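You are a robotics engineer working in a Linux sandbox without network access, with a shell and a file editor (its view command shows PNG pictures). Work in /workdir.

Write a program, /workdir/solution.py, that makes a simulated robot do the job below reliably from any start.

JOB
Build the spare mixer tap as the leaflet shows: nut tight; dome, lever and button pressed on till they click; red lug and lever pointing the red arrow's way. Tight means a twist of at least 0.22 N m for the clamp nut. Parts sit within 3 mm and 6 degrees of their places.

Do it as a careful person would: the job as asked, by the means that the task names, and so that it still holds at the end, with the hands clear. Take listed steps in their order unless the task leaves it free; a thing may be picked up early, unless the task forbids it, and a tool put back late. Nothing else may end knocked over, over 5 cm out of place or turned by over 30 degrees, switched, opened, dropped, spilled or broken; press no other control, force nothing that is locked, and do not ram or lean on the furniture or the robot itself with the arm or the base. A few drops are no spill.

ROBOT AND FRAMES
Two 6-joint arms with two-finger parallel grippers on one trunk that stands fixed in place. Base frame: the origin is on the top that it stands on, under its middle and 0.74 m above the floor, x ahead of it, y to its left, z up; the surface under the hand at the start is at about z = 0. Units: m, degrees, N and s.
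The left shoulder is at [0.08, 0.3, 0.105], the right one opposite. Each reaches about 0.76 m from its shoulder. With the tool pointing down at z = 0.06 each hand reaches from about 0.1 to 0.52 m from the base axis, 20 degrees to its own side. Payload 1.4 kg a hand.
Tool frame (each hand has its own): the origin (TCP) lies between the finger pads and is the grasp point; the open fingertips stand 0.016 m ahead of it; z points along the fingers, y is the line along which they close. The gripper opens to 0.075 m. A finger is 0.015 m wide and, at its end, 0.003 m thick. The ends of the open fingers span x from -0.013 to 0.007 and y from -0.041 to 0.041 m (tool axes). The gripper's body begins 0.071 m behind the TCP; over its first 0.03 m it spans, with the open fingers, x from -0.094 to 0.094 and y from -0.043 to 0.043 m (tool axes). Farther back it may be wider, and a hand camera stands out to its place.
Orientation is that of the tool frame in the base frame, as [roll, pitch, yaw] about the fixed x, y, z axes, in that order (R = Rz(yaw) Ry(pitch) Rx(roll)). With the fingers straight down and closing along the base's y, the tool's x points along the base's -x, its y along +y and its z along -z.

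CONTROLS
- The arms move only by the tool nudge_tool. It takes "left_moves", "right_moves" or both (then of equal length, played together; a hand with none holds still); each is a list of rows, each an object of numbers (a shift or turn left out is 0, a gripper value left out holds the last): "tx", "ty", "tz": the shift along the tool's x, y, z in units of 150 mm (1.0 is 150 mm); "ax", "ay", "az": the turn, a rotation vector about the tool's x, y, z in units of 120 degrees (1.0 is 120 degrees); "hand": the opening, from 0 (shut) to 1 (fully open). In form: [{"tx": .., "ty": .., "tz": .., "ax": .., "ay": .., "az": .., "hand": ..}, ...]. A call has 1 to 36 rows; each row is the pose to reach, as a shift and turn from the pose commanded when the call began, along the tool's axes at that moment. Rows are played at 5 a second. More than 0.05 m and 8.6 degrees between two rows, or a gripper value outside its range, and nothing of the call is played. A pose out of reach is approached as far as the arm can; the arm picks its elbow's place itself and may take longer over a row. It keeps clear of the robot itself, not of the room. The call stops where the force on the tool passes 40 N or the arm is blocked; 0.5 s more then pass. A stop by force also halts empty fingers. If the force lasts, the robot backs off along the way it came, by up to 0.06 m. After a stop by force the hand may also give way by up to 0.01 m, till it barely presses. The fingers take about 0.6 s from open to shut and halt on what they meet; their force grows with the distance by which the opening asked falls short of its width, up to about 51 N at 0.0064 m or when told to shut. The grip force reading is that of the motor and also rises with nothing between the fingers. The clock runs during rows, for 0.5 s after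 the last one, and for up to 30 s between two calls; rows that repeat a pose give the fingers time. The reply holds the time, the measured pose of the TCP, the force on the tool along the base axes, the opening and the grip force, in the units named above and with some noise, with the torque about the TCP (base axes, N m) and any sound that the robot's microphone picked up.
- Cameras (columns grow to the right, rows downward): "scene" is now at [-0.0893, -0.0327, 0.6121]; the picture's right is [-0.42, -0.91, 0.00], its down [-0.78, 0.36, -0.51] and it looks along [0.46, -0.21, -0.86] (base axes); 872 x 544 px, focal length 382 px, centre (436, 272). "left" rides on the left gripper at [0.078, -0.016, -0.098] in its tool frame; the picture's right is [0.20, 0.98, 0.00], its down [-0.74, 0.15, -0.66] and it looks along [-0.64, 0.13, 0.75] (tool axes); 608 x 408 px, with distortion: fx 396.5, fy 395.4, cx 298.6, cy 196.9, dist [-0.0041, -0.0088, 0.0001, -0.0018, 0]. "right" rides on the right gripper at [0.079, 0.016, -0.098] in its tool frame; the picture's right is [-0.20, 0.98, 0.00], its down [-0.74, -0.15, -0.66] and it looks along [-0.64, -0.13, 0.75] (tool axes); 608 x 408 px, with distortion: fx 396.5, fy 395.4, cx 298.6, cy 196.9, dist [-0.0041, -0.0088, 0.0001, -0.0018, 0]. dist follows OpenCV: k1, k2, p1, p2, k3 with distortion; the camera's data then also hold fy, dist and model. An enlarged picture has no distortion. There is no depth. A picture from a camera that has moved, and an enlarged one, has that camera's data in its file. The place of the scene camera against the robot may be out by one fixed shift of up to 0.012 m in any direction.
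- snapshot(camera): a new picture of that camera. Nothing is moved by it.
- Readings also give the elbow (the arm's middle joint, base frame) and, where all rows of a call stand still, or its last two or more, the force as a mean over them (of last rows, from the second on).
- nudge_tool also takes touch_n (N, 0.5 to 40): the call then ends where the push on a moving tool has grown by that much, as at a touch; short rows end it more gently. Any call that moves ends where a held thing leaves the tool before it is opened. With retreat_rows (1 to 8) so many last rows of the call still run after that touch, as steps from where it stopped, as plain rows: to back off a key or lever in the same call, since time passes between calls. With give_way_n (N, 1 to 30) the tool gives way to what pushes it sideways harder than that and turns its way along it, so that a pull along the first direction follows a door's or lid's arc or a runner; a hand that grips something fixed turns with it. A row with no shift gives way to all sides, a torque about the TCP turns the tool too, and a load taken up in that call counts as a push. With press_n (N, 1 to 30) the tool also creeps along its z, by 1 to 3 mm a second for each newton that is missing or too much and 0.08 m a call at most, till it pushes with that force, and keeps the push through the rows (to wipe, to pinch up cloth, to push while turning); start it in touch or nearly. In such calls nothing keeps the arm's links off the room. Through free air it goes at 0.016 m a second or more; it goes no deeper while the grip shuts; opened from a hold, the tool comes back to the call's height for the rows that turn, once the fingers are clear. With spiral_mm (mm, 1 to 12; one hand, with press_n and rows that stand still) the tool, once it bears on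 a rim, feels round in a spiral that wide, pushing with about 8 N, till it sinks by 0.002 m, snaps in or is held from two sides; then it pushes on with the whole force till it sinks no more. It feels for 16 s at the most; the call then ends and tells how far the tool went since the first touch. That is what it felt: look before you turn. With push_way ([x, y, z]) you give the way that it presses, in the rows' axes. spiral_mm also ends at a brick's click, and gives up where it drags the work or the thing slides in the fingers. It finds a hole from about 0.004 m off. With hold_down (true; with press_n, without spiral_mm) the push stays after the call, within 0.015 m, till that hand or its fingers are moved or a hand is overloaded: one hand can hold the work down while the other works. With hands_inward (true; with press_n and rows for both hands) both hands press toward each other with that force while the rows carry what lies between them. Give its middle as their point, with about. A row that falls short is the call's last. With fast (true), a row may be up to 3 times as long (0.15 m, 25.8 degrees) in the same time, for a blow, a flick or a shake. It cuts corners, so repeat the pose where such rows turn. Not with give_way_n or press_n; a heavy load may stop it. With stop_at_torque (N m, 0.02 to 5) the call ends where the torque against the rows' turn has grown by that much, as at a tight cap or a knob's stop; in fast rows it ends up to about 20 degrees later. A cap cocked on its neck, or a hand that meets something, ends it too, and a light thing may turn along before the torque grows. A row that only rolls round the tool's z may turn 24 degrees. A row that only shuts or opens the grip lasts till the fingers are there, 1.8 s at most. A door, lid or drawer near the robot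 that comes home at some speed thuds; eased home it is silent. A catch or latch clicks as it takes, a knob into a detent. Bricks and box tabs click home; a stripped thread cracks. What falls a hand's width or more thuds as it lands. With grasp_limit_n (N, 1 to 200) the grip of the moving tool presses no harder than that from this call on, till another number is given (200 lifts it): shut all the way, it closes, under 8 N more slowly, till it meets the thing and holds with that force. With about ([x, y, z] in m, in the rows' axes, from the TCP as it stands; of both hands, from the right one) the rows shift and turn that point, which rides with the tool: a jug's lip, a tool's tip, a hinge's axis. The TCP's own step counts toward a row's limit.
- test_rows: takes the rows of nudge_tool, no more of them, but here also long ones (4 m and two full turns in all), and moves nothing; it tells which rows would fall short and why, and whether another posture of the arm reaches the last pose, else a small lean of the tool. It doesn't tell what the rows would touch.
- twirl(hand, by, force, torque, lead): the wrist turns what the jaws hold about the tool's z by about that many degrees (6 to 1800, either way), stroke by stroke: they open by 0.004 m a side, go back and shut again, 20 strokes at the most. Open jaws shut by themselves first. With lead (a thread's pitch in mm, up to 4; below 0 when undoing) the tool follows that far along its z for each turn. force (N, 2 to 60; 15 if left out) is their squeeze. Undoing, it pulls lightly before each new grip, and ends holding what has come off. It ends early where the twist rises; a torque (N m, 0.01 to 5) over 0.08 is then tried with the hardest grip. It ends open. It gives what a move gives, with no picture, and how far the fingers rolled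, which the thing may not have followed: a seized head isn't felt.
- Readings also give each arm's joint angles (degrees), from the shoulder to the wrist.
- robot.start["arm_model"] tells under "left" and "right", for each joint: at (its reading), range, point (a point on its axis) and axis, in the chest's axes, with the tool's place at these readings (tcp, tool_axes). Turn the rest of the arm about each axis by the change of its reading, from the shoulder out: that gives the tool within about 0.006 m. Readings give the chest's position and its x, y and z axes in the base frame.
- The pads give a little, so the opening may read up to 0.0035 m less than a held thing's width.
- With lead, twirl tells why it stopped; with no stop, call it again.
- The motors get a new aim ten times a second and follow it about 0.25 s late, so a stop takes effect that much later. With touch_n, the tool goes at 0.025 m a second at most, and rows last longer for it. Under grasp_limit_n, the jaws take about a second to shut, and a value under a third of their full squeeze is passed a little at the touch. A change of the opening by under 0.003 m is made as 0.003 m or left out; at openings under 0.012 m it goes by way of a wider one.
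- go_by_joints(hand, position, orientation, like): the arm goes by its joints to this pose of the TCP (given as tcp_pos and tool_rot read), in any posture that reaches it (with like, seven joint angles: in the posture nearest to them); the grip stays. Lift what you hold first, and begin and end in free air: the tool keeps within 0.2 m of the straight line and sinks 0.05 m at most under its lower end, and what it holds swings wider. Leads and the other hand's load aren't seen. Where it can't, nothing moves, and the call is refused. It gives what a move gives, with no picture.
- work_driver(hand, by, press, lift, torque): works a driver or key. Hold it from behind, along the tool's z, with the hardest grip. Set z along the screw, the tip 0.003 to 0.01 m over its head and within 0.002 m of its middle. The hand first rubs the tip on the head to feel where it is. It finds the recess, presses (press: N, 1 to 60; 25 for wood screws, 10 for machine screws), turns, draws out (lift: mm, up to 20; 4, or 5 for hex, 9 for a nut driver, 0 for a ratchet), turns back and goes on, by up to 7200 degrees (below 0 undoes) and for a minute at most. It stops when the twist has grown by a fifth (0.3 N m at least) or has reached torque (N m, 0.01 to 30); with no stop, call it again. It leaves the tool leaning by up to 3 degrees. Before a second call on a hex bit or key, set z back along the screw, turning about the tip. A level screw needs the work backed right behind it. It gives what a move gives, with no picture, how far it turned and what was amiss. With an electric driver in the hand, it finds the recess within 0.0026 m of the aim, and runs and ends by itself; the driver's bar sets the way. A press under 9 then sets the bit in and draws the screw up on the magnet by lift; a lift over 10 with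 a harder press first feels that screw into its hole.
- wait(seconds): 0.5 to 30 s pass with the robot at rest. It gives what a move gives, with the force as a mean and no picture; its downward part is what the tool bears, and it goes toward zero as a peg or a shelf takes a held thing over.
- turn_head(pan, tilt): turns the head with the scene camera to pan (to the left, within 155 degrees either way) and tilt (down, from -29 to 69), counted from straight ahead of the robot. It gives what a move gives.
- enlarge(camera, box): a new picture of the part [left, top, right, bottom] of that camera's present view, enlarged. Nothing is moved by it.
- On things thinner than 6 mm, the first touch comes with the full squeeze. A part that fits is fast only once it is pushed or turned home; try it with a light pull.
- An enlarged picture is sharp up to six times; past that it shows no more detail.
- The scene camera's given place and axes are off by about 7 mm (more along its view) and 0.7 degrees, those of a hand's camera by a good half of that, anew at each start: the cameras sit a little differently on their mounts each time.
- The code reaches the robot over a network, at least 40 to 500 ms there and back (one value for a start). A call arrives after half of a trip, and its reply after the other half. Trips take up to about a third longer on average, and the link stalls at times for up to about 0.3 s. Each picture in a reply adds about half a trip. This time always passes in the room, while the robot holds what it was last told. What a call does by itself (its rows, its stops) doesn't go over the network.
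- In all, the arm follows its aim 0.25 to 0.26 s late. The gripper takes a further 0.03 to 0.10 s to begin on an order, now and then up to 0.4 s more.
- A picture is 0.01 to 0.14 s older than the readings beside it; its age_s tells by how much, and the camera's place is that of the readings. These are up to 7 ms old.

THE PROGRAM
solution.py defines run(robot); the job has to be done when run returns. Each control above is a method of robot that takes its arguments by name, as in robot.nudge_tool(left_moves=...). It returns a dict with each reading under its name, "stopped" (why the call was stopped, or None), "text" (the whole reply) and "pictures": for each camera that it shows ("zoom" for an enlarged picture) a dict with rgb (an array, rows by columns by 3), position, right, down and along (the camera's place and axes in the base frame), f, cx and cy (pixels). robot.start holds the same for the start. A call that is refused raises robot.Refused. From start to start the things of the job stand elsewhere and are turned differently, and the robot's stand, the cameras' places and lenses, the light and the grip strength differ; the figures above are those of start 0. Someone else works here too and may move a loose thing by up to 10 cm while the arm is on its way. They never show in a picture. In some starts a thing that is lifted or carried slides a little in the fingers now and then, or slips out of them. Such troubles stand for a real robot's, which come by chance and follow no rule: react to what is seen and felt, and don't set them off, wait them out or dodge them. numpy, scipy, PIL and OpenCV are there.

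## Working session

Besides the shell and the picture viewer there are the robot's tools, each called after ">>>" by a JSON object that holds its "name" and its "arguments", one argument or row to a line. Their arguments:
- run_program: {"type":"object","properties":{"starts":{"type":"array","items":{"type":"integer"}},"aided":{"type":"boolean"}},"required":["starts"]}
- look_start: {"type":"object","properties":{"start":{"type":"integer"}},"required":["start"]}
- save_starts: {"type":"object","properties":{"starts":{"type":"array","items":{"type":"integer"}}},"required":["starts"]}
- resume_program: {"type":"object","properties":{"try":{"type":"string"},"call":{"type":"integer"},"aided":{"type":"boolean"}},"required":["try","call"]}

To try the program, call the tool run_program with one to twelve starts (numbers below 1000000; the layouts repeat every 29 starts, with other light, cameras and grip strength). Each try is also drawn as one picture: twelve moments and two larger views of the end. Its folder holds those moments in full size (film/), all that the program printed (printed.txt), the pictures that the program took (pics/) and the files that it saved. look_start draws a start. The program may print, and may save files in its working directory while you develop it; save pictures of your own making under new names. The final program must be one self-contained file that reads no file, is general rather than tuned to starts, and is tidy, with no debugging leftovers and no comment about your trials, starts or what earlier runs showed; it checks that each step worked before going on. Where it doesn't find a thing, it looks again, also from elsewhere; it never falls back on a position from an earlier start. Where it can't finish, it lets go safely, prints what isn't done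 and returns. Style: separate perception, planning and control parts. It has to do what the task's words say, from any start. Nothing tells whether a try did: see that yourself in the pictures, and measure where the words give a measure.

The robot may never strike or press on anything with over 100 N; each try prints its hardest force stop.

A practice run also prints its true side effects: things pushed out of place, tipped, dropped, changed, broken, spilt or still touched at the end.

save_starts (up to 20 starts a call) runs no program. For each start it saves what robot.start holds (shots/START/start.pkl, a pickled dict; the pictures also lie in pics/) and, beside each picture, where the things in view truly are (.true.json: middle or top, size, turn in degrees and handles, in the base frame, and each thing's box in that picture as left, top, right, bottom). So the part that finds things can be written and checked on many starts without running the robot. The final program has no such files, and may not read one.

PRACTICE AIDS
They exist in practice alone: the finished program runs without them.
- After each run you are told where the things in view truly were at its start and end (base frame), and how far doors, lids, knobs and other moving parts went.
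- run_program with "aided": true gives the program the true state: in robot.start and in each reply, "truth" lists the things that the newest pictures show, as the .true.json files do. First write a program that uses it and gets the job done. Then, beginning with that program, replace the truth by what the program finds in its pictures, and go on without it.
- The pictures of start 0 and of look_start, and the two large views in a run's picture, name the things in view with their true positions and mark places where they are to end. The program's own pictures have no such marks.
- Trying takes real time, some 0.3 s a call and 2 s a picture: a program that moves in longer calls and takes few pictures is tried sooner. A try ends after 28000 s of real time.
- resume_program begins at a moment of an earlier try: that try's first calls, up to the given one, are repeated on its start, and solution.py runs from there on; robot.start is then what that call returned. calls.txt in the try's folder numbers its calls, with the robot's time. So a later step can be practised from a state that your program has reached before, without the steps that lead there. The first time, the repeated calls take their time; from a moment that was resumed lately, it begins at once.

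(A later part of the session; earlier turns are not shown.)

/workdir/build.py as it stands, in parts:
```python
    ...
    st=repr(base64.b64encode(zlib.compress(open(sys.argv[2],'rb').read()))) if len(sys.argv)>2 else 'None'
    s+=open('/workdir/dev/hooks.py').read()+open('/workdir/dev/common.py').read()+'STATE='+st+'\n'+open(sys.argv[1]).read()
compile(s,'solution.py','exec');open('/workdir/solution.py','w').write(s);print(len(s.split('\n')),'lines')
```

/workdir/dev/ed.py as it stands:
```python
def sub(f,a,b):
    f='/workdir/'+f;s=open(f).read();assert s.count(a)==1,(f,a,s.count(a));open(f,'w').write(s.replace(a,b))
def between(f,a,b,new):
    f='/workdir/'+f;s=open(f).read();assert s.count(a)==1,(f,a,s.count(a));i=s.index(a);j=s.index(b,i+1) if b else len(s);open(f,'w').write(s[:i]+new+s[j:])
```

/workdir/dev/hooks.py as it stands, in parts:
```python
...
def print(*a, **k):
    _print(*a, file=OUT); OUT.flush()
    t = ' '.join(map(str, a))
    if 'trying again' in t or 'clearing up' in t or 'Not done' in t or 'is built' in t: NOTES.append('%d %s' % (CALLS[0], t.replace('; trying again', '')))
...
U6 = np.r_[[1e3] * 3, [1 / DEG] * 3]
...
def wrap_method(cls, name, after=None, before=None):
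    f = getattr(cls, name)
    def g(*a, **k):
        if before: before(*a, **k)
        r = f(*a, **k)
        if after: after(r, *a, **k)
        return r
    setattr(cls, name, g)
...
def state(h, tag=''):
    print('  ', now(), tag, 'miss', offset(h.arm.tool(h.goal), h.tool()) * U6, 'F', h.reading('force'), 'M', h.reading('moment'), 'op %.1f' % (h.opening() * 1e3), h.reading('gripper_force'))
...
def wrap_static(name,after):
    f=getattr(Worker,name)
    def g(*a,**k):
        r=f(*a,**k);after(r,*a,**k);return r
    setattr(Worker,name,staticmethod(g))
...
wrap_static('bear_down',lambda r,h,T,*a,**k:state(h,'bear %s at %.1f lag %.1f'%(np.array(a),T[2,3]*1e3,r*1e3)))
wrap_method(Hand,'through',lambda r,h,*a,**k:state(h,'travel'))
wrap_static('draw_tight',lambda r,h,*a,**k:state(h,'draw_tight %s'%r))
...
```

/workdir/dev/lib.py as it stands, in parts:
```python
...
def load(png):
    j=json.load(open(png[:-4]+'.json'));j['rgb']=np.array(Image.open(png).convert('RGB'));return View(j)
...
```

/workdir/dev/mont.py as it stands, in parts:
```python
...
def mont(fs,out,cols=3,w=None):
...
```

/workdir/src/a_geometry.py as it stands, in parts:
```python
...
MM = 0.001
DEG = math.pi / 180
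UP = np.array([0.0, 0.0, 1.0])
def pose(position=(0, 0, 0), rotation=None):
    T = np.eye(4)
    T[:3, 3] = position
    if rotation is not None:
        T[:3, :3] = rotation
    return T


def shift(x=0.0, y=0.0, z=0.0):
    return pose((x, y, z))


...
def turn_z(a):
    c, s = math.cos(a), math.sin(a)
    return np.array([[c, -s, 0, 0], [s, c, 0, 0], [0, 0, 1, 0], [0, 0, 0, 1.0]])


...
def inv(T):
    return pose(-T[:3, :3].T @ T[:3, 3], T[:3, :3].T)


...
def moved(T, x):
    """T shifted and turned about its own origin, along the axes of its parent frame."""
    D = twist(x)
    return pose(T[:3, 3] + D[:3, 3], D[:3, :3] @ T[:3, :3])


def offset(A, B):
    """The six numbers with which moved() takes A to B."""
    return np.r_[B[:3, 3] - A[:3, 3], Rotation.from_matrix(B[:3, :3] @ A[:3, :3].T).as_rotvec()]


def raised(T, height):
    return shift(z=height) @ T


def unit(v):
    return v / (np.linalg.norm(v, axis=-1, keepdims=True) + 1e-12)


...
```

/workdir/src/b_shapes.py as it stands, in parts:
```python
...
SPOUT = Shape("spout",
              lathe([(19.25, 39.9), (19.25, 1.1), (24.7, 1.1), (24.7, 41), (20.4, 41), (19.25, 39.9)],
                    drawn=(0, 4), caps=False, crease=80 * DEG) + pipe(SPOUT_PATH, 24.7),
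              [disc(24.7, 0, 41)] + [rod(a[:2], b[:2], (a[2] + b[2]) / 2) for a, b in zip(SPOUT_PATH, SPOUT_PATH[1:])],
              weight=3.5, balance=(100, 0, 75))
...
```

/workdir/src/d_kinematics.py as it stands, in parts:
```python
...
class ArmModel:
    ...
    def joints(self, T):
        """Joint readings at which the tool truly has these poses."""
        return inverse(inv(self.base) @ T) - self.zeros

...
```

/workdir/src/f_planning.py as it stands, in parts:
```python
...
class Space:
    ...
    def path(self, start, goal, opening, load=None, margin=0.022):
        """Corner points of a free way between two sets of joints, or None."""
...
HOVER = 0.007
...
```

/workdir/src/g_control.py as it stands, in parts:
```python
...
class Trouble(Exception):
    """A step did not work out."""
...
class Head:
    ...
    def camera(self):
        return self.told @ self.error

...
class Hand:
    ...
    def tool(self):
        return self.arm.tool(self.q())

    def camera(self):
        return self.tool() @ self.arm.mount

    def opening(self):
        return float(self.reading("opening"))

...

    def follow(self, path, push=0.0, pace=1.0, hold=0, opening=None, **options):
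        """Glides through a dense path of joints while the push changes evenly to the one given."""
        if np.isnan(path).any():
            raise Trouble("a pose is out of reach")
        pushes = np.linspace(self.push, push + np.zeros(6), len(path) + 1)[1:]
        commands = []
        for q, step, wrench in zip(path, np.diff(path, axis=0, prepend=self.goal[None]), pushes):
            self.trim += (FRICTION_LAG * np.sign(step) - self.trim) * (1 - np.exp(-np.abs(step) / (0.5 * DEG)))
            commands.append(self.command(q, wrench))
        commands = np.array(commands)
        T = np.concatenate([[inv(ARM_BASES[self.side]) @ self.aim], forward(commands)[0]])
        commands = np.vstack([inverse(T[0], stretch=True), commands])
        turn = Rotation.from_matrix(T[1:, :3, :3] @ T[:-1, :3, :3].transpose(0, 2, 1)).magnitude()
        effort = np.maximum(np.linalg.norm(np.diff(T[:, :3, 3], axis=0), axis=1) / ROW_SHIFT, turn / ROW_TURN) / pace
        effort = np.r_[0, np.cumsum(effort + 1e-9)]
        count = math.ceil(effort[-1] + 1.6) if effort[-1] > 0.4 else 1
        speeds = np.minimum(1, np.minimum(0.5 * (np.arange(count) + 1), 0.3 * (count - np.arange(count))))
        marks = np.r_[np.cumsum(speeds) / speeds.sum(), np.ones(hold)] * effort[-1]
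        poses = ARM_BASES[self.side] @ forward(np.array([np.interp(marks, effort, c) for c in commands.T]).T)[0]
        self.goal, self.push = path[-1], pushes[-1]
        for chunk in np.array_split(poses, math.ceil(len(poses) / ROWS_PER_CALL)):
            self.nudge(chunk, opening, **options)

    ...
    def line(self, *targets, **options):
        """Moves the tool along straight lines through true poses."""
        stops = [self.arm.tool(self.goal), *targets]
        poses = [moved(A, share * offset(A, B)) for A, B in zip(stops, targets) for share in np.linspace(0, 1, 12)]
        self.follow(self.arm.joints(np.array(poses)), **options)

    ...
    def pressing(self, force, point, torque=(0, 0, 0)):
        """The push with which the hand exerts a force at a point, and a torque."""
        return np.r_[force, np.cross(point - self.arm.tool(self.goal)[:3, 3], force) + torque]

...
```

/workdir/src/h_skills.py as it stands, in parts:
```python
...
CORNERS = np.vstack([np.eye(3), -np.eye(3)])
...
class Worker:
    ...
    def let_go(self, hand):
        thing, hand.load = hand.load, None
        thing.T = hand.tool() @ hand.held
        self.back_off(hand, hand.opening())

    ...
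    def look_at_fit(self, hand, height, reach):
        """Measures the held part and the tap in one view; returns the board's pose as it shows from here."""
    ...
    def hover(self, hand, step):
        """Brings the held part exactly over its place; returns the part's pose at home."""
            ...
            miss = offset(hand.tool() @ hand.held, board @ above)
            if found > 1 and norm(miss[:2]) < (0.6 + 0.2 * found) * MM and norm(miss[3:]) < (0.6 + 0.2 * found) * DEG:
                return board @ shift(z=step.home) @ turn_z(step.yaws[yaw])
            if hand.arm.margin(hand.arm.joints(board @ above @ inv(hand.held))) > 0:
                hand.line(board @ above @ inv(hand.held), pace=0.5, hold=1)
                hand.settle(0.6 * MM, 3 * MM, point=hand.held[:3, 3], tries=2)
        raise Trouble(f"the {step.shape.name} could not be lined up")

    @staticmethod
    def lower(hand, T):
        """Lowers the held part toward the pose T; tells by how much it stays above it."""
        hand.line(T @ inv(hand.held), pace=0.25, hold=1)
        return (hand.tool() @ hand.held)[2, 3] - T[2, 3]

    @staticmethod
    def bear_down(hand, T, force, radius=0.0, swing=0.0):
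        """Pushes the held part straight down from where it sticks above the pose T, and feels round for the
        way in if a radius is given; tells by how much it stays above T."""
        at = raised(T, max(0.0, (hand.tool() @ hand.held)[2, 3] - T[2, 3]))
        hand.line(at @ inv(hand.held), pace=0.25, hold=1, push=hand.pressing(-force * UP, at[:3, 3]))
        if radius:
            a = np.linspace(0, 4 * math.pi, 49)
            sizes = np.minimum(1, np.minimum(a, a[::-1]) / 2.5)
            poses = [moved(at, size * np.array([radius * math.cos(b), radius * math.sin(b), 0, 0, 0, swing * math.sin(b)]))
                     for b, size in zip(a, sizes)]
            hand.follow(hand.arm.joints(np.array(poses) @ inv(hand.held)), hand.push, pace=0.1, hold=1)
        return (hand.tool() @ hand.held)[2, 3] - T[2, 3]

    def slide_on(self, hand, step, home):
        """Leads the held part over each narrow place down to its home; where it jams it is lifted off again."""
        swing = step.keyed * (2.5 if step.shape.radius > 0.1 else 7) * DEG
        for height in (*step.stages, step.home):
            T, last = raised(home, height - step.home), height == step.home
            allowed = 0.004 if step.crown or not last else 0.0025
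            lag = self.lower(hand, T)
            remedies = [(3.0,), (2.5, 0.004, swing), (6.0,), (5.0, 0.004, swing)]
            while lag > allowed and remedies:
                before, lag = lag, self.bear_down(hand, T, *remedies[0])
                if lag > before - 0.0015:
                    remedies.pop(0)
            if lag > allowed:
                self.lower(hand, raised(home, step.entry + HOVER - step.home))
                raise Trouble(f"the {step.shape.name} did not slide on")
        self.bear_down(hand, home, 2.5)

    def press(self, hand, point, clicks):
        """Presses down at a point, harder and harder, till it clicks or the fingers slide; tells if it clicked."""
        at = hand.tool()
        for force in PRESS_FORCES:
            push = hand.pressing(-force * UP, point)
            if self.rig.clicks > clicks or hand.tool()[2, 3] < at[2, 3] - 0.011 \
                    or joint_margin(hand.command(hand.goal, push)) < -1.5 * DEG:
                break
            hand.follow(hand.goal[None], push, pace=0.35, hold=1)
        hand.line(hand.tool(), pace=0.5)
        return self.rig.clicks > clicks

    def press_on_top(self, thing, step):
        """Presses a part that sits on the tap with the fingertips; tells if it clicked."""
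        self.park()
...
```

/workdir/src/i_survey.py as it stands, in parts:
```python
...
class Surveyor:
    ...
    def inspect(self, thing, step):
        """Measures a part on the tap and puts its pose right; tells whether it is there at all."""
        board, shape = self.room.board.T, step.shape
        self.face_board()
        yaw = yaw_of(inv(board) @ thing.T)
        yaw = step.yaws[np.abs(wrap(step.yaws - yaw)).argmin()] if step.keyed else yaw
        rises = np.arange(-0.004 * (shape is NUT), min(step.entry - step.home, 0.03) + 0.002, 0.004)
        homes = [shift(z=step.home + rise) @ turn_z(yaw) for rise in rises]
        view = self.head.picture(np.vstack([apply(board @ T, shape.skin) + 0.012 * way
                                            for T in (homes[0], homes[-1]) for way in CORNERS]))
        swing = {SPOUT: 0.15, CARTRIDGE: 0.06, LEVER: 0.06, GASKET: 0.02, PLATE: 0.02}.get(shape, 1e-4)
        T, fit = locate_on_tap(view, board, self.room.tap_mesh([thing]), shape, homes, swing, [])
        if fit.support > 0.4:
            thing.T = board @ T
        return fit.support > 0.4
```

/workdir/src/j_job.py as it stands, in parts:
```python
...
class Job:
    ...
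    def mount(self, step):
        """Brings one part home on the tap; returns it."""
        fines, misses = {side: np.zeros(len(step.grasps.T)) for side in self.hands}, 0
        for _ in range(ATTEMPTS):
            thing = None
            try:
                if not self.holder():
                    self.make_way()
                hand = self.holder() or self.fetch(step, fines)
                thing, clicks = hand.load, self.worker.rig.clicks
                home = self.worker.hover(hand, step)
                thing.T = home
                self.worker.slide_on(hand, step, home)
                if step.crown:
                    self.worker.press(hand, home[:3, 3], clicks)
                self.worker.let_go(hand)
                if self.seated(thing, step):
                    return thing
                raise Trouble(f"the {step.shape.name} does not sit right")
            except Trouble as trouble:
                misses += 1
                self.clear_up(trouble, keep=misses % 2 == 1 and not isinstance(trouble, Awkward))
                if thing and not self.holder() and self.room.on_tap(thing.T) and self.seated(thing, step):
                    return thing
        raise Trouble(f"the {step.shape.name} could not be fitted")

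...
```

```bash
cd /workdir; cat runs/016_start28/out.txt | cut -c1-220
```

```text
== [362 560s] lever [ 254.13 -361.06    0.  ] right 2.6 147 [ 190. -195.    0.]
   [363 565s] travel miss [ 0.77  0.68  0.55  0.   -0.04  0.35] F [-0.9 -0.3  0. ] M [0.   0.04 0.01] op 51.6 0.1
[364 565s] locate 0.77 276 [ 3.97 -2.95  0.99 -0.28  0.06  1.16]
   [365 567s] settled miss [-0.14 -0.09  0.37  0.3  -0.17  0.19] F [ 0.  -0.8 -0.2] M [ 0.01 -0.01  0.02] op 51.6 0.1
   [366 568s] settled miss [-0.27  0.98  0.38  0.35 -0.03  0.22] F [ 0.3 -0.4  1. ] M [ 0.05  0.02 -0.03] op 51.6 0.1
   [367 570s] fingers miss [-0.38  0.67 -0.43  0.09  0.08 -0.04] F [ 0.6 -0.3  1. ] M [0.04 0.05 0.02] op 35.2 50.0
   [369 576s] travel miss [-1.44 -0.35 -0.65 -0.01 -0.03  0.38] F [ 1.3  0.1 -1.3] M [ 0.02 -0.07  0.  ] op 35.2 49.8
[370 576s] held 0.77 211 [-1.15 -0.83 -0.09  0.5  -0.37 -0.01]
   [371 578s] lower to 0.0 lag 0.4 miss [-0.61 -0.51  0.44 -0.14  0.07  0.5 ] F [ 0.1  0.2 -1.1] M [-0.04  0.05  0.03] op 35.2 49.2
   [372 579s] bear [3.] at 0.0 lag -1.0 miss [-1.5  -1.73 -1.46 -0.24  0.36  0.38] F [-0.1  0.2  2.3] M [ 0.04 -0.03  0.02] op 35.2 49.9
   [374 581s] fingers miss [-0.4  -0.21 -0.29 -0.    0.2   0.25] F [-1.5  1.   2.7] M [-0.04 -0.08  0.01] op 51.1 0.1
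   [376 588s] travel miss [-0.79 -1.46  0.69  0.02  0.1  -0.3 ] F [ 0.1  1.1 -0.1] M [-0.05  0.02 -0.02] op 51.2 0.0
== [382 595s] lever [ 186.52 -196.61    0.  ] left 0.3 170 None
   [384 602s] travel miss [-0.65 -1.74  1.55 -0.09  0.    0.09] F [ 0.4 -0.3  0.6] M [ 0.   -0.01  0.02] op 52.3 0.0
[385 602s] locate 0.86 249 [ 0.94 -4.17  3.14 -0.4   0.15 -0.14]
   [388 606s] settled miss [-0.05 -0.46 -1.13 -0.06  0.18  0.32] F [ 0.6 -0.4  0.1] M [-0.04 -0.02 -0.05] op 52.3 0.0
   [389 608s] settled miss [-0.13 -0.32 -0.73 -0.06  0.18  0.32] F [1.3 0.6 1.2] M [-0.03 -0.05 -0.01] op 52.3 0.1
   [390 609s] fingers miss [-0.12 -0.42 -0.47 -0.32  0.03  0.34] F [-0.2  0.5  1. ] M [ 0.04  0.05 -0.04] op 35.1 49.3
   [392 617s] travel miss [ 0.58  1.66 -2.74  0.34  0.57 -0.02] F [ 0.7  0.3 -0.8] M [-0.03  0.03 -0.01] op 35.1 50.3
[393 617s] held 0.72 260 [-0.43  0.73  0.67 -0.29 -0.66 -0.38]
[393 617s] tap [-0.82  1.14  1.76 -0.1  -0.14  0.27] True
   [395 620s] settled miss [ 0.42  0.12 -1.73  0.1  -0.12  0.13] F [ 0.5 -0.5 -0.3] M [0.   0.02 0.02] op 35.1 50.2
[396 620s] held 0.73 264 [-0.08  0.04  0.1  -0.08 -0.07 -0.01]
[396 620s] tap [-0.42 -0.28  0.65 -0.05 -0.05  0.2 ] True
   [399 624s] settled miss [ 0.86 -0.6  -1.04 -0.14  0.05  0.05] F [ 0.5  1.  -1.5] M [0.01 0.01 0.  ] op 35.1 50.6
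[400 624s] held 0.73 266 [ 0.26 -0.05 -0.3   0.    0.16  0.09]
[400 624s] tap [-0.81  0.14  0.6  -0.06 -0.11  0.22] True
   [403 628s] settled miss [-0.09 -0.51 -0.94  0.2   0.11 -0.07] F [ 0.5 -0.7 -0.1] M [ 0.02  0.   -0.05] op 35.1 50.0
[404 628s] held 0.70 256 [ 0.03 -0.01 -0.05  0.01  0.02 -0.06]
[404 628s] tap [-1.24  0.1   1.67 -0.03 -0.1   0.17] True
   [405 630s] lower to 150.7 lag 5.5 miss [-0.82  0.23  5.48 -0.42 -0.51  0.06] F [ 0.7 -0.3  2.7] M [0.01 0.01 0.03] op 35.1 49.9
   [406 631s] bear [3.] at 150.7 lag 5.3 miss [-0.53  0.55 -0.18  0.11 -0.07  0.04] F [-0.3  0.6  2.4] M [ 0.04 -0.03  0.  ] op 35.1 50.2
   [411 650s] bear [2.5  0.   0.12] at 150.7 lag 5.1 miss [-0.21 -0.24 -0.2   0.19 -0.17 -0.23] F [ 0.4 -0.8  1.8] M [-0.01  0.   -0.04] op 35.1 49.7
   [412 652s] push 6 miss [-0.21  0.06 -0.31  0.19 -0.17 -0.23] F [ 1.1 -0.5  8.1] M [ 0.05  0.02 -0.03] op 35.1 49.5
   [412 652s] bear [6.] at 150.7 lag 4.8 miss [-0.21  0.06 -0.31  0.19 -0.17 -0.23] F [ 1.1 -0.5  8.1] M [ 0.05  0.02 -0.03] op 35.1 49.5
   [417 670s] bear [5.   0.   0.12] at 150.7 lag 5.0 miss [-0.62 -0.15  0.22  0.24  0.23 -0.32] F [0.2 0.3 5. ] M [ 0.02 -0.01 -0.05] op 35.1 49.9
   [418 672s] lower to 165.2 lag -1.2 miss [ 0.61  0.57 -1.21  0.33  0.19  0.31] F [-0.5 -0.7 -1.7] M [-0.03 -0.02 -0.02] op 35.1 50.4
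the lever did not slide on; trying again
   [421 679s] travel miss [-0.39  0.3  -4.12 -0.18  0.79  0.01] F [ 0.1  0.  -0.5] M [ 0.02 -0.02  0.03] op 35.1 49.7
   [428 690s] travel miss [ 0.7  -0.23 -1.06  0.25 -0.27 -0.03] F [ 0.3 -0.1 -0.9] M [-0.04 -0.02  0.01] op 35.1 49.7
[429 690s] held 0.73 264 [-0.33  0.08  0.33  0.07 -0.23 -0.08]
[429 690s] tap [-1.6  -0.23  1.53 -0.02 -0.05  0.15] True
   [430 693s] settled miss [ 0.61 -0.25 -2.35  0.42  0.12  0.04] F [1.7 0.5 0. ] M [-0.03 -0.02 -0.01] op 35.1 50.0
[431 693s] held 0.71 259 [ 0.48 -0.12 -0.44  0.09  0.53  0.05]
[431 693s] tap [ 0.29 -0.09  0.79 -0.02 -0.01  0.06] True
   [434 697s] settled miss [ 0.51 -0.05  0.46  0.04 -0.13  0.05] F [ 0.1 -1.1 -1.1] M [ 0.   -0.01 -0.01] op 35.1 50.0
[435 697s] held 0.73 264 [-0.29  0.07  0.23 -0.1  -0.4   0.  ]
[435 697s] tap [ 0.46  0.68  0.83 -0.07 -0.04  0.16] True
   [436 699s] lower to 149.8 lag 6.0 miss [ 0.15  0.12  6.01 -0.5  -1.03 -0.13] F [ 0.  -0.5  2.2] M [ 0.08 -0.03  0.03] op 35.1 50.0
   [437 701s] bear [3.] at 149.8 lag 5.9 miss [ 0.13 -0.07 -0.12 -0.14 -0.37 -0.12] F [ 0.3 -0.9  2. ] M [ 0.02 -0.07 -0.01] op 35.1 50.0
   [442 720s] bear [2.5  0.   0.12] at 149.8 lag 0.5 miss [ 2.27  1.09 -5.43  0.92  0.53 -0.17] F [ 1.  -0.9 -0.7] M [ 0.   -0.02  0.  ] op 35.1 50.2
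   [443 721s] lower to 141.8 lag 0.5 miss [ 1.73  0.87  0.54  0.36 -0.24  0.25] F [ 0.2 -0.4  1.4] M [0.03 0.06 0.04] op 35.1 50.0
   [444 722s] bear [2.5] at 141.8 lag 0.1 miss [ 1.82  1.16 -0.43  0.25 -0.33  0.31] F [ 0.  -0.8  1.6] M [ 0.03  0.03 -0.02] op 35.1 49.6
   [445 724s] push 9 miss [ 1.05  0.68 -1.22  0.27 -0.14  0.32] F [0.3 0.8 7.8] M [0.   0.03 0.02] op 35.1 49.5
   [446 726s] push 14 miss [ 1.12  1.38 -2.01  0.28 -0.03  0.42] F [ 0.3  0.1 12.1] M [ 0.04  0.04 -0.01] op 35.1 49.6
   [447 727s] push 18 miss [ 0.43  1.49 -2.68  0.4   0.15  0.36] F [-0.5  0.7 16.3] M [0.05 0.02 0.03] op 35.1 49.8
  [448 728.6] None heard: snap
   [448 729s] push 22 miss [-0.08  1.71 -3.61  0.65  0.63  0.33] F [-0.1  0.3 19.4] M [-0.19 -0.14  0.01] op 35.1 49.8
   [451 732s] fingers miss [ 1.18 -0.01 -0.62 -0.11 -0.09  0.17] F [ 0.1  0.3 -0.6] M [0.03 0.01 0.  ] op 51.1 0.2
   [453 738s] travel miss [ 1.52 -0.27 -0.82 -0.09  0.07 -0.2 ] F [-0.3 -0.2 -2. ] M [ 0.   -0.06  0.01] op 51.1 0.1
[454 738s] ontap lever 0.80 298 [  0.02  -0.29 141.57   0.18  -0.38   0.43]
   truth steel lever [0.283, 0.118, 0.159] -88.0 0 [0.142, 0.176]
== [454 738s] button [466. -62.   0.] left 0.7 402 None
   [455 744s] travel miss [-0.68  0.04  1.25 -0.21 -0.26 -0.32] F [-1.   0.8  0.1] M [ 0.   -0.02 -0.01] op 33.1 0.1
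[456 744s] locate 0.96 398 [ 2.31 -0.67  3.24 -0.39 -0.29 -0.  ]
   [459 748s] settled miss [-0.14 -0.27  0.75  0.2   0.31  0.05] F [-0.8  1.   0.2] M [-0.02 -0.01 -0.05] op 33.1 0.0
   [460 749s] settled miss [ 0.09 -1.03  0.32  0.09  0.13 -0.01] F [-0.5  1.2  3.2] M [ 0.06 -0.07  0.01] op 33.1 0.1
   [461 750s] fingers miss [ 0.89 -1.34  0.49 -0.02 -0.06  0.04] F [1.3 0.  2.3] M [ 0.02  0.03 -0.04] op 15.7 49.8
   [463 755s] travel miss [ 0.74  0.19  0.27  0.2  -0.06 -0.1 ] F [ 0.3 -0.6  0.6] M [ 0.04 -0.01 -0.05] op 15.7 50.1
[464 755s] held 0.80 189 [ 0.16  0.42 -0.58  0.27 -1.16 -0.05]
[464 755s] tap [ 0.65 -0.17  0.79 -0.02  0.08  0.05] True
   [465 758s] settled miss [ 0.36  0.42 -1.54  0.04  0.02  0.29] F [ 0.5 -0.4  0.7] M [ 0.   -0.04  0.04] op 15.7 49.4
[466 758s] held 0.74 191 [ 0.05 -0.07 -0.06  0.3   0.02 -0.33]
[466 758s] tap [ 1.42  0.44  0.38 -0.06  0.09  0.02] True
   [467 760s] lower to 163.4 lag 2.8 miss [ 0.29 -0.08  2.76  0.22 -0.18  0.19] F [-0.6  0.3  4.6] M [0.02 0.02 0.  ] op 15.7 49.9
   [468 761s] bear [2.5] at 163.4 lag 2.6 miss [ 0.08  0.23 -0.17  0.34 -0.01  0.09] F [-1.6 -0.5  1.8] M [-0.02 -0.01  0.01] op 15.7 50.3
   [469 763s] push 9 miss [ 0.06  0.73 -1.23  0.45  0.28  0.15] F [0.  0.3 8.5] M [ 0.01 -0.03 -0.01] op 15.7 49.6
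  [470 764.6] None heard: snap
   [470 765s] push 14 miss [-1.11  0.27 -2.78  0.7   0.6  -0.05] F [-0.8  0.2 11.6] M [-0.01  0.    0.02] op 15.7 50.0
   [473 768s] fingers miss [ 1.   -0.29  0.14  0.21 -0.04  0.08] F [-0.1  0.   0. ] M [ 0.01  0.   -0.01] op 31.7 0.1
   [475 774s] travel miss [-0.89 -0.78 -1.04 -0.22 -0.08  0.08] F [-0.7 -0.2  1.2] M [ 0.01 -0.01 -0.02] op 31.7 0.1
[476 774s] ontap button 0.96 185 [ -0.04  -0.25 164.23  -0.12  -0.18  80.01]
   truth lever button [0.308, 0.119, 0.169] -9.0 0 [0.164, 0.175]
[477 774s] ontap spout 0.54 108 [   0.05    0.02   63.94    1.2     0.48 -139.12]
   truth swivel spout [0.371, 0.178, 0.125] 133.0 2 [0.058, 0.191]
== swivel [477 774s] -139.12111437901183 to 0.0
   [478 780s] travel miss [-0.92 -1.    2.    0.12 -0.31  0.  ] F [-0.7  0.   0.8] M [-0.04 -0.01 -0.02] op 41.2 0.1
   [481 784s] settled miss [ 0.45  1.11  1.51  0.29 -0.02 -0.04] F [ 1.3  1.7 -0.2] M [-0.02  0.   -0.05] op 41.2 0.0
   [484 788s] settled miss [ 0.28  0.67 -0.29  0.13 -0.17  0.17] F [ 0.9  2.1 -0.3] M [ 0.05 -0.02  0.  ] op 41.2 0.2
   [485 789s] fingers miss [-0.64  1.5   1.68  0.6  -0.13  0.3 ] F [-0.3  0.8  0.1] M [0.03 0.02 0.04] op 25.5 11.2
   [488 797s] settled miss [ 0.95  1.52  1.8   0.44 -0.15  0.27] F [ 0.6 -0.2  0.6] M [-0.06  0.06  0.04] op 25.5 11.0
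   [490 799s] fingers miss [-0.25 -1.06 -3.25 -0.7   0.35  0.21] F [-2.1 -3.5 -1.4] M [ 0.05 -0.05  0.  ] op 40.6 0.1
   [492 806s] travel miss [-0.5  -1.27  1.19  0.22  0.03 -0.08] F [ 0.3 -0.1 -0.2] M [-0.01  0.02  0.04] op 40.6 0.1
[493 806s] ontap spout 0.83 191 [  0.32   0.15  65.74  -0.73   1.63 -71.32]
   truth swivel spout [0.278, 0.199, 0.125] -160.0 2 [0.059, 0.191]
== swivel [493 806s] -71.32666517384068 to 0.0
   [494 812s] travel miss [ 0.51  1.3   0.83  0.11 -0.04  0.11] F [-0.4 -0.7  0.2] M [-0.04  0.03  0.02] op 40.6 0.0
   [497 816s] settled miss [-0.22  0.11 -4.54 -0.16  0.28  0.09] F [1.2 0.9 0.3] M [-0.02 -0.04  0.01] op 40.6 0.1
   [500 819s] settled miss [-0.55 -0.19  1.76 -0.1   0.01  0.06] F [-1.2 -3.  -1.4] M [0.02 0.   0.01] op 40.6 0.0
   [501 821s] fingers miss [-0.25 -0.29  2.07  0.    0.04  0.06] F [ 0.1 -0.1  0.3] M [ 0.02 -0.05  0.03] op 25.5 11.6
   [504 828s] settled miss [-0.29  0.89  1.48  0.33 -0.03  0.25] F [-0.2  1.  -0.3] M [-0.14  0.05  0.07] op 25.4 10.4
   [506 830s] fingers miss [-0.88 -1.4  -0.36 -0.62  0.16  0.3 ] F [-0.2 -0.3 -0.3] M [ 0.03  0.02 -0.01] op 42.3 0.0
   [509 839s] travel miss [ 0.64  1.64 -0.74 -0.38 -0.08 -0.03] F [0.7 0.5 0. ] M [0.   0.04 0.  ] op 42.3 0.0
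[510 839s] ontap spout 0.51 98 [ 0.09 -0.   66.33  0.37  0.42 -1.83]
   truth swivel spout [0.222, 0.122, 0.125] -92.0 2 [0.059, 0.191]
The tap is built.
```

View /workdir/runs/016_start28/film.png

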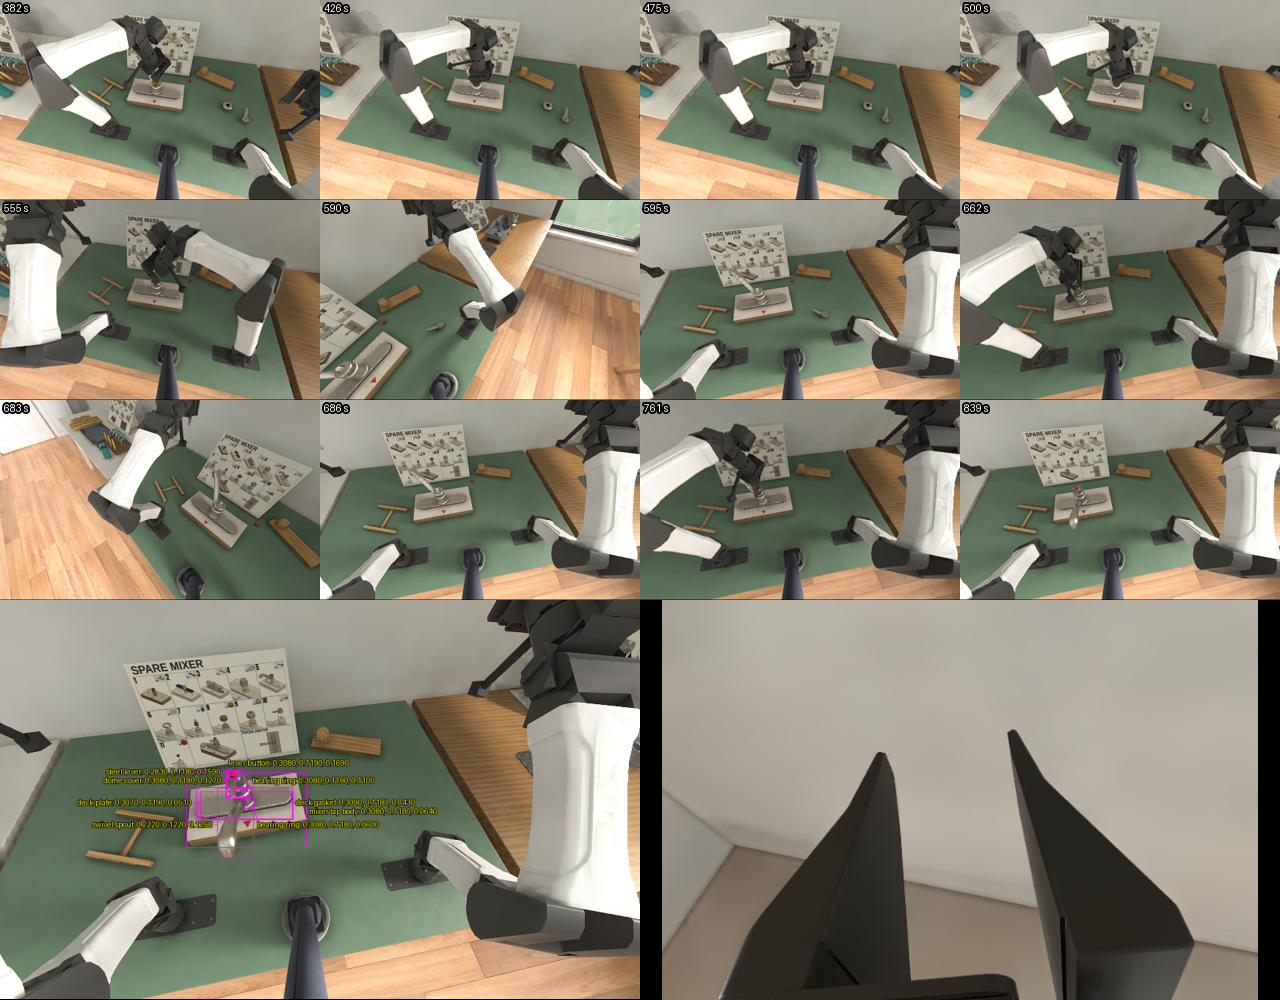

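```bash
cd /workdir; cat dev/mont.py; ls runs/016_start28 | tr '\n' ' '; cd dev; python -c "
from lib import *
ims=[np.array(Image.open(f'/workdir/runs/016_start28/{n}')) for n in ('fit_404_held.jpg','fit_435_held.jpg','fit_466_held.jpg','fit_454_ontap.jpg','fit_476_ontap.jpg','fit_510_ontap.jpg')]
mont(ims,'/workdir/pics/m.png',3,600)"
```

```text
import sys,glob
from PIL import Image, ImageDraw
def mont(fs,out,cols=3,w=None):
    ims=[Image.open(f).convert('RGB') if isinstance(f,str) else Image.fromarray(f) for f in fs]
    w=w or ims[0].width; h=int(ims[0].height*w/ims[0].width)
    M=Image.new('RGB',(w*cols,h*((len(ims)+cols-1)//cols)))
    for i,im in enumerate(ims):
        s=min(w/im.width,h/im.height)
        im=im.resize((int(im.width*s),int(im.height*s)),Image.LANCZOS)
        if isinstance(fs[i],str): ImageDraw.Draw(im).text((3,3),'/'.join(fs[i].split('/')[-3:]),fill=(255,255,0))
        M.paste(im,((i%cols)*w,(i//cols)*h))
    M.save(out)
if __name__=='__main__':
    mont(sys.argv[4:],sys.argv[1],int(sys.argv[2]),int(sys.argv[3]))
calls.txt film film.png fit_364_loc.jpg fit_370_held.jpg fit_385_loc.jpg fit_393_held.jpg fit_396_held.jpg fit_400_held.jpg fit_404_held.jpg fit_429_held.jpg fit_431_held.jpg fit_435_held.jpg fit_454_ontap.jpg fit_456_loc.jpg fit_464_held.jpg fit_466_held.jpg fit_476_ontap.jpg fit_477_ontap.jpg fit_493_ontap.jpg fit_510_ontap.jpg log.pkl out.txt pics printed.txt solution.py state_362_lever.pkl state_454_button.pkl 
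```

View /workdir/pics/m.png

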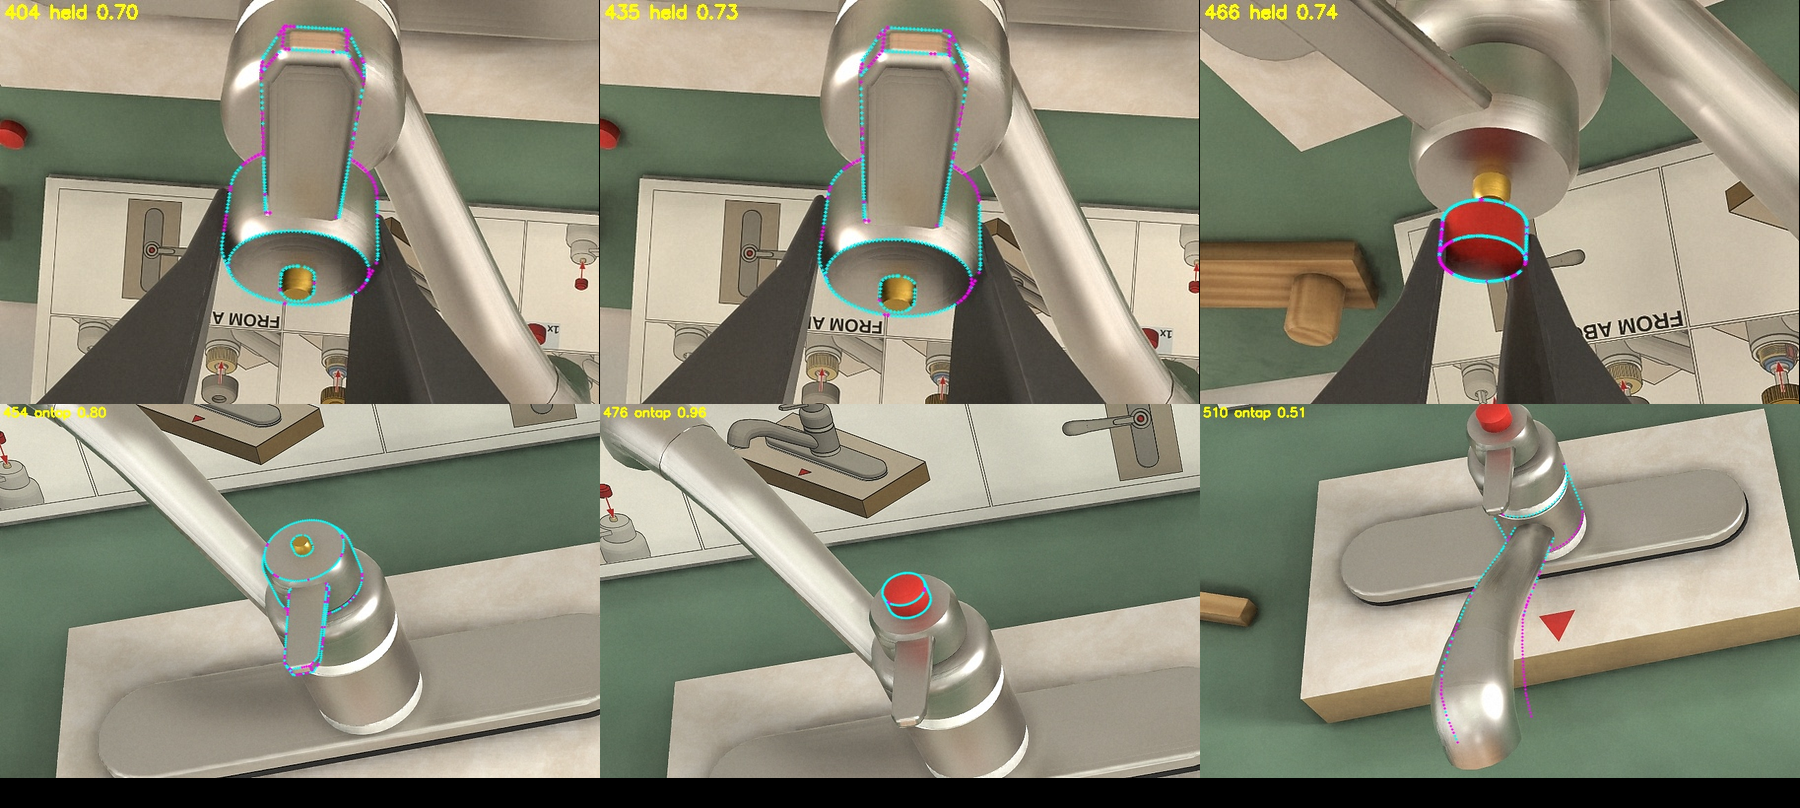

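```bash
cd /workdir; cat dev/ed.py; cat > /tmp/e.py <<'EOF'
import sys; sys.path.insert(0,'/workdir/dev')
from ed import *
sub('src/g_control.py','def follow(self, path, push=0.0, pace=1.0, hold=0, opening=None, **options):','def follow(self, path, push=0.0, pace=1.0, hold=0, opening=None, rows=None, **options):')
sub('src/g_control.py','''        speeds = np.minimum(1, np.minimum(0.5 * (np.arange(count) + 1), 0.3 * (count - np.arange(count))))
''','''        speeds = np.minimum(1, np.minimum(0.5 * (np.arange(count) + 1), 0.3 * (count - np.arange(count))))
        speeds = speeds if rows is None else np.ones(rows)
''')
between('src/h_skills.py','    @staticmethod\n    def bear_down','    def press(self','''    @staticmethod
    def bear_down(hand, T, force):
        """Pushes the held part straight down from where it sticks above the pose T; tells by how much it stays
        above T."""
        at = raised(T, max(0.0, hand.part()[2, 3] - T[2, 3]))
        hand.line(at @ inv(hand.held), pace=0.25, hold=1, push=hand.pressing(-force * UP, at[:3, 3]))
        return hand.part()[2, 3] - T[2, 3]

    @staticmethod
    def feel_round(hand, T, swing):
        """Moves the part, as it is pushed down, in a spiral round the pose T till it sinks; tells if it did."""
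        at = raised(T, hand.part()[2, 3] - T[2, 3])
        for turn in range(5):
            poses = [moved(at, [a * math.cos(a) * 0.2 * MM, a * math.sin(a) * 0.2 * MM, 0, 0, 0,
                                swing * min(1, a / 9) * math.sin(a * 0.75)])
                     for a in np.linspace(turn, turn + 1, 25) * 2 * math.pi]
            hand.follow(hand.arm.joints(np.array(poses) @ inv(hand.held)), hand.push, rows=8 + 3 * turn)
            if hand.part()[2, 3] < at[2, 3] - 0.002:
                return True
        return False

    def slide_on(self, hand, step, home):
        """Leads the held part over each narrow place down to its home, and gives that as it was felt; where the
        part jams it is lifted off again."""
        swing = step.keyed * (2.5 if step.shape.radius > 0.1 else 6) * DEG
        for height in (*step.stages, step.home):
            rise = height - step.home
            allowed = 0.004 if step.crown or rise else 0.0025
            lag, forces = self.lower(hand, raised(home, rise)), [2.5, 5.5]
            while lag > allowed and forces:
                before, lag = lag, self.bear_down(hand, raised(home, rise), forces[0])
                if lag > max(allowed, before - 0.0015):
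                    if self.feel_round(hand, home, swing):
                        home = pose(np.r_[hand.part()[:2, 3], home[2, 3]], home[:3, :3])
                    else:
                        forces.pop(0)
                    lag = hand.part()[2, 3] - home[2, 3] - rise
            if lag > allowed:
                self.lower(hand, raised(home, step.entry + HOVER - step.home))
                raise Trouble(f"the {step.shape.name} did not slide on")
        self.bear_down(hand, home, 2.5)
        return home

''')
sub('src/g_control.py','''    def opening(self):''','''    def part(self):
        return self.tool() @ self.held

    def opening(self):''')
import re
for f in ('src/h_skills.py',):
    s=open('/workdir/'+f).read()
    s=s.replace('(hand.tool() @ hand.held)','hand.part()').replace('hand.tool() @ hand.held','hand.part()')
    open('/workdir/'+f,'w').write(s)
sub('src/j_job.py','''                home = self.worker.hover(hand, step)
                thing.T = home
                self.worker.slide_on(hand, step, home)
''','''                thing.T = self.worker.hover(hand, step)
                home = self.worker.slide_on(hand, step, thing.T)
''')
sub('src/i_survey.py','''        homes = [shift(z=step.home + rise) @ turn_z(yaw) for rise in rises]
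''','''        homes = [shift(z=step.home + rise) @ turn_z(yaw) for rise in rises]
        if shape is SPOUT:
            homes += [homes[0] @ turn_z(aside * DEG) for aside in (-12, -9, -6, -3, 3, 6, 9, 12)]
''')
sub('src/i_survey.py','for T in (homes[0], homes[-1]) for way in CORNERS','for T in homes for way in CORNERS')
sub('dev/hooks.py',"wrap_method(Hand,'through'","wrap_static('feel_round',lambda r,h,T,*a,**k:(state(h,'feel %s off %s'%(r,offset(T,h.part())*U6)),NOTES.append('%d feel %s %s'%(CALLS[0],h.load.shape.name[:4],r))))\nwrap_method(Hand,'through'")
s=open('/workdir/dev/hooks.py').read()
s+='''
def _seated_look(home,w,h,step,home0):
    keep=h.held.copy();b=w.look_at_fit(h,step.home+.02,.003)
    ray=unit(home[:3,3]-h.camera()[:3,3])
    print('   BIAS',step.shape.name,'felt',offset(home0,h.tool()@keep)*U6,'seen',None if b is None else offset(b@shift(z=step.home),h.part())[:3]*1e3,'ray',ray)
    h.held=keep
wrap_method(Worker,'slide_on',_seated_look)
'''
open('/workdir/dev/hooks.py','w').write(s)
EOF
python /tmp/e.py; grep -n "hand.part()" src/h_skills.py | head -30; python build.py dev/exp7.py
```

```text
def sub(f,a,b):
    f='/workdir/'+f;s=open(f).read();assert s.count(a)==1,(f,a,s.count(a));open(f,'w').write(s.replace(a,b))
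def between(f,a,b,new):
    f='/workdir/'+f;s=open(f).read();assert s.count(a)==1,(f,a,s.count(a));i=s.index(a);j=s.index(b,i+1) if b else len(s);open(f,'w').write(s[:i]+new+s[j:])
120:        thing.T = hand.part()
127:        view = hand.picture(surroundings(hand.part(), shape, 0.012))
139:            hand.load.T = hand.part()
185:            miss = offset(hand.part(), board @ above)
197:        return hand.part()[2, 3] - T[2, 3]
203:        at = raised(T, max(0.0, hand.part()[2, 3] - T[2, 3]))
205:        return hand.part()[2, 3] - T[2, 3]
210:        at = raised(T, hand.part()[2, 3] - T[2, 3])
216:            if hand.part()[2, 3] < at[2, 3] - 0.002:
232:                        home = pose(np.r_[hand.part()[:2, 3], home[2, 3]], home[:3, :3])
235:                    lag = hand.part()[2, 3] - home[2, 3] - rise
2332 lines
```

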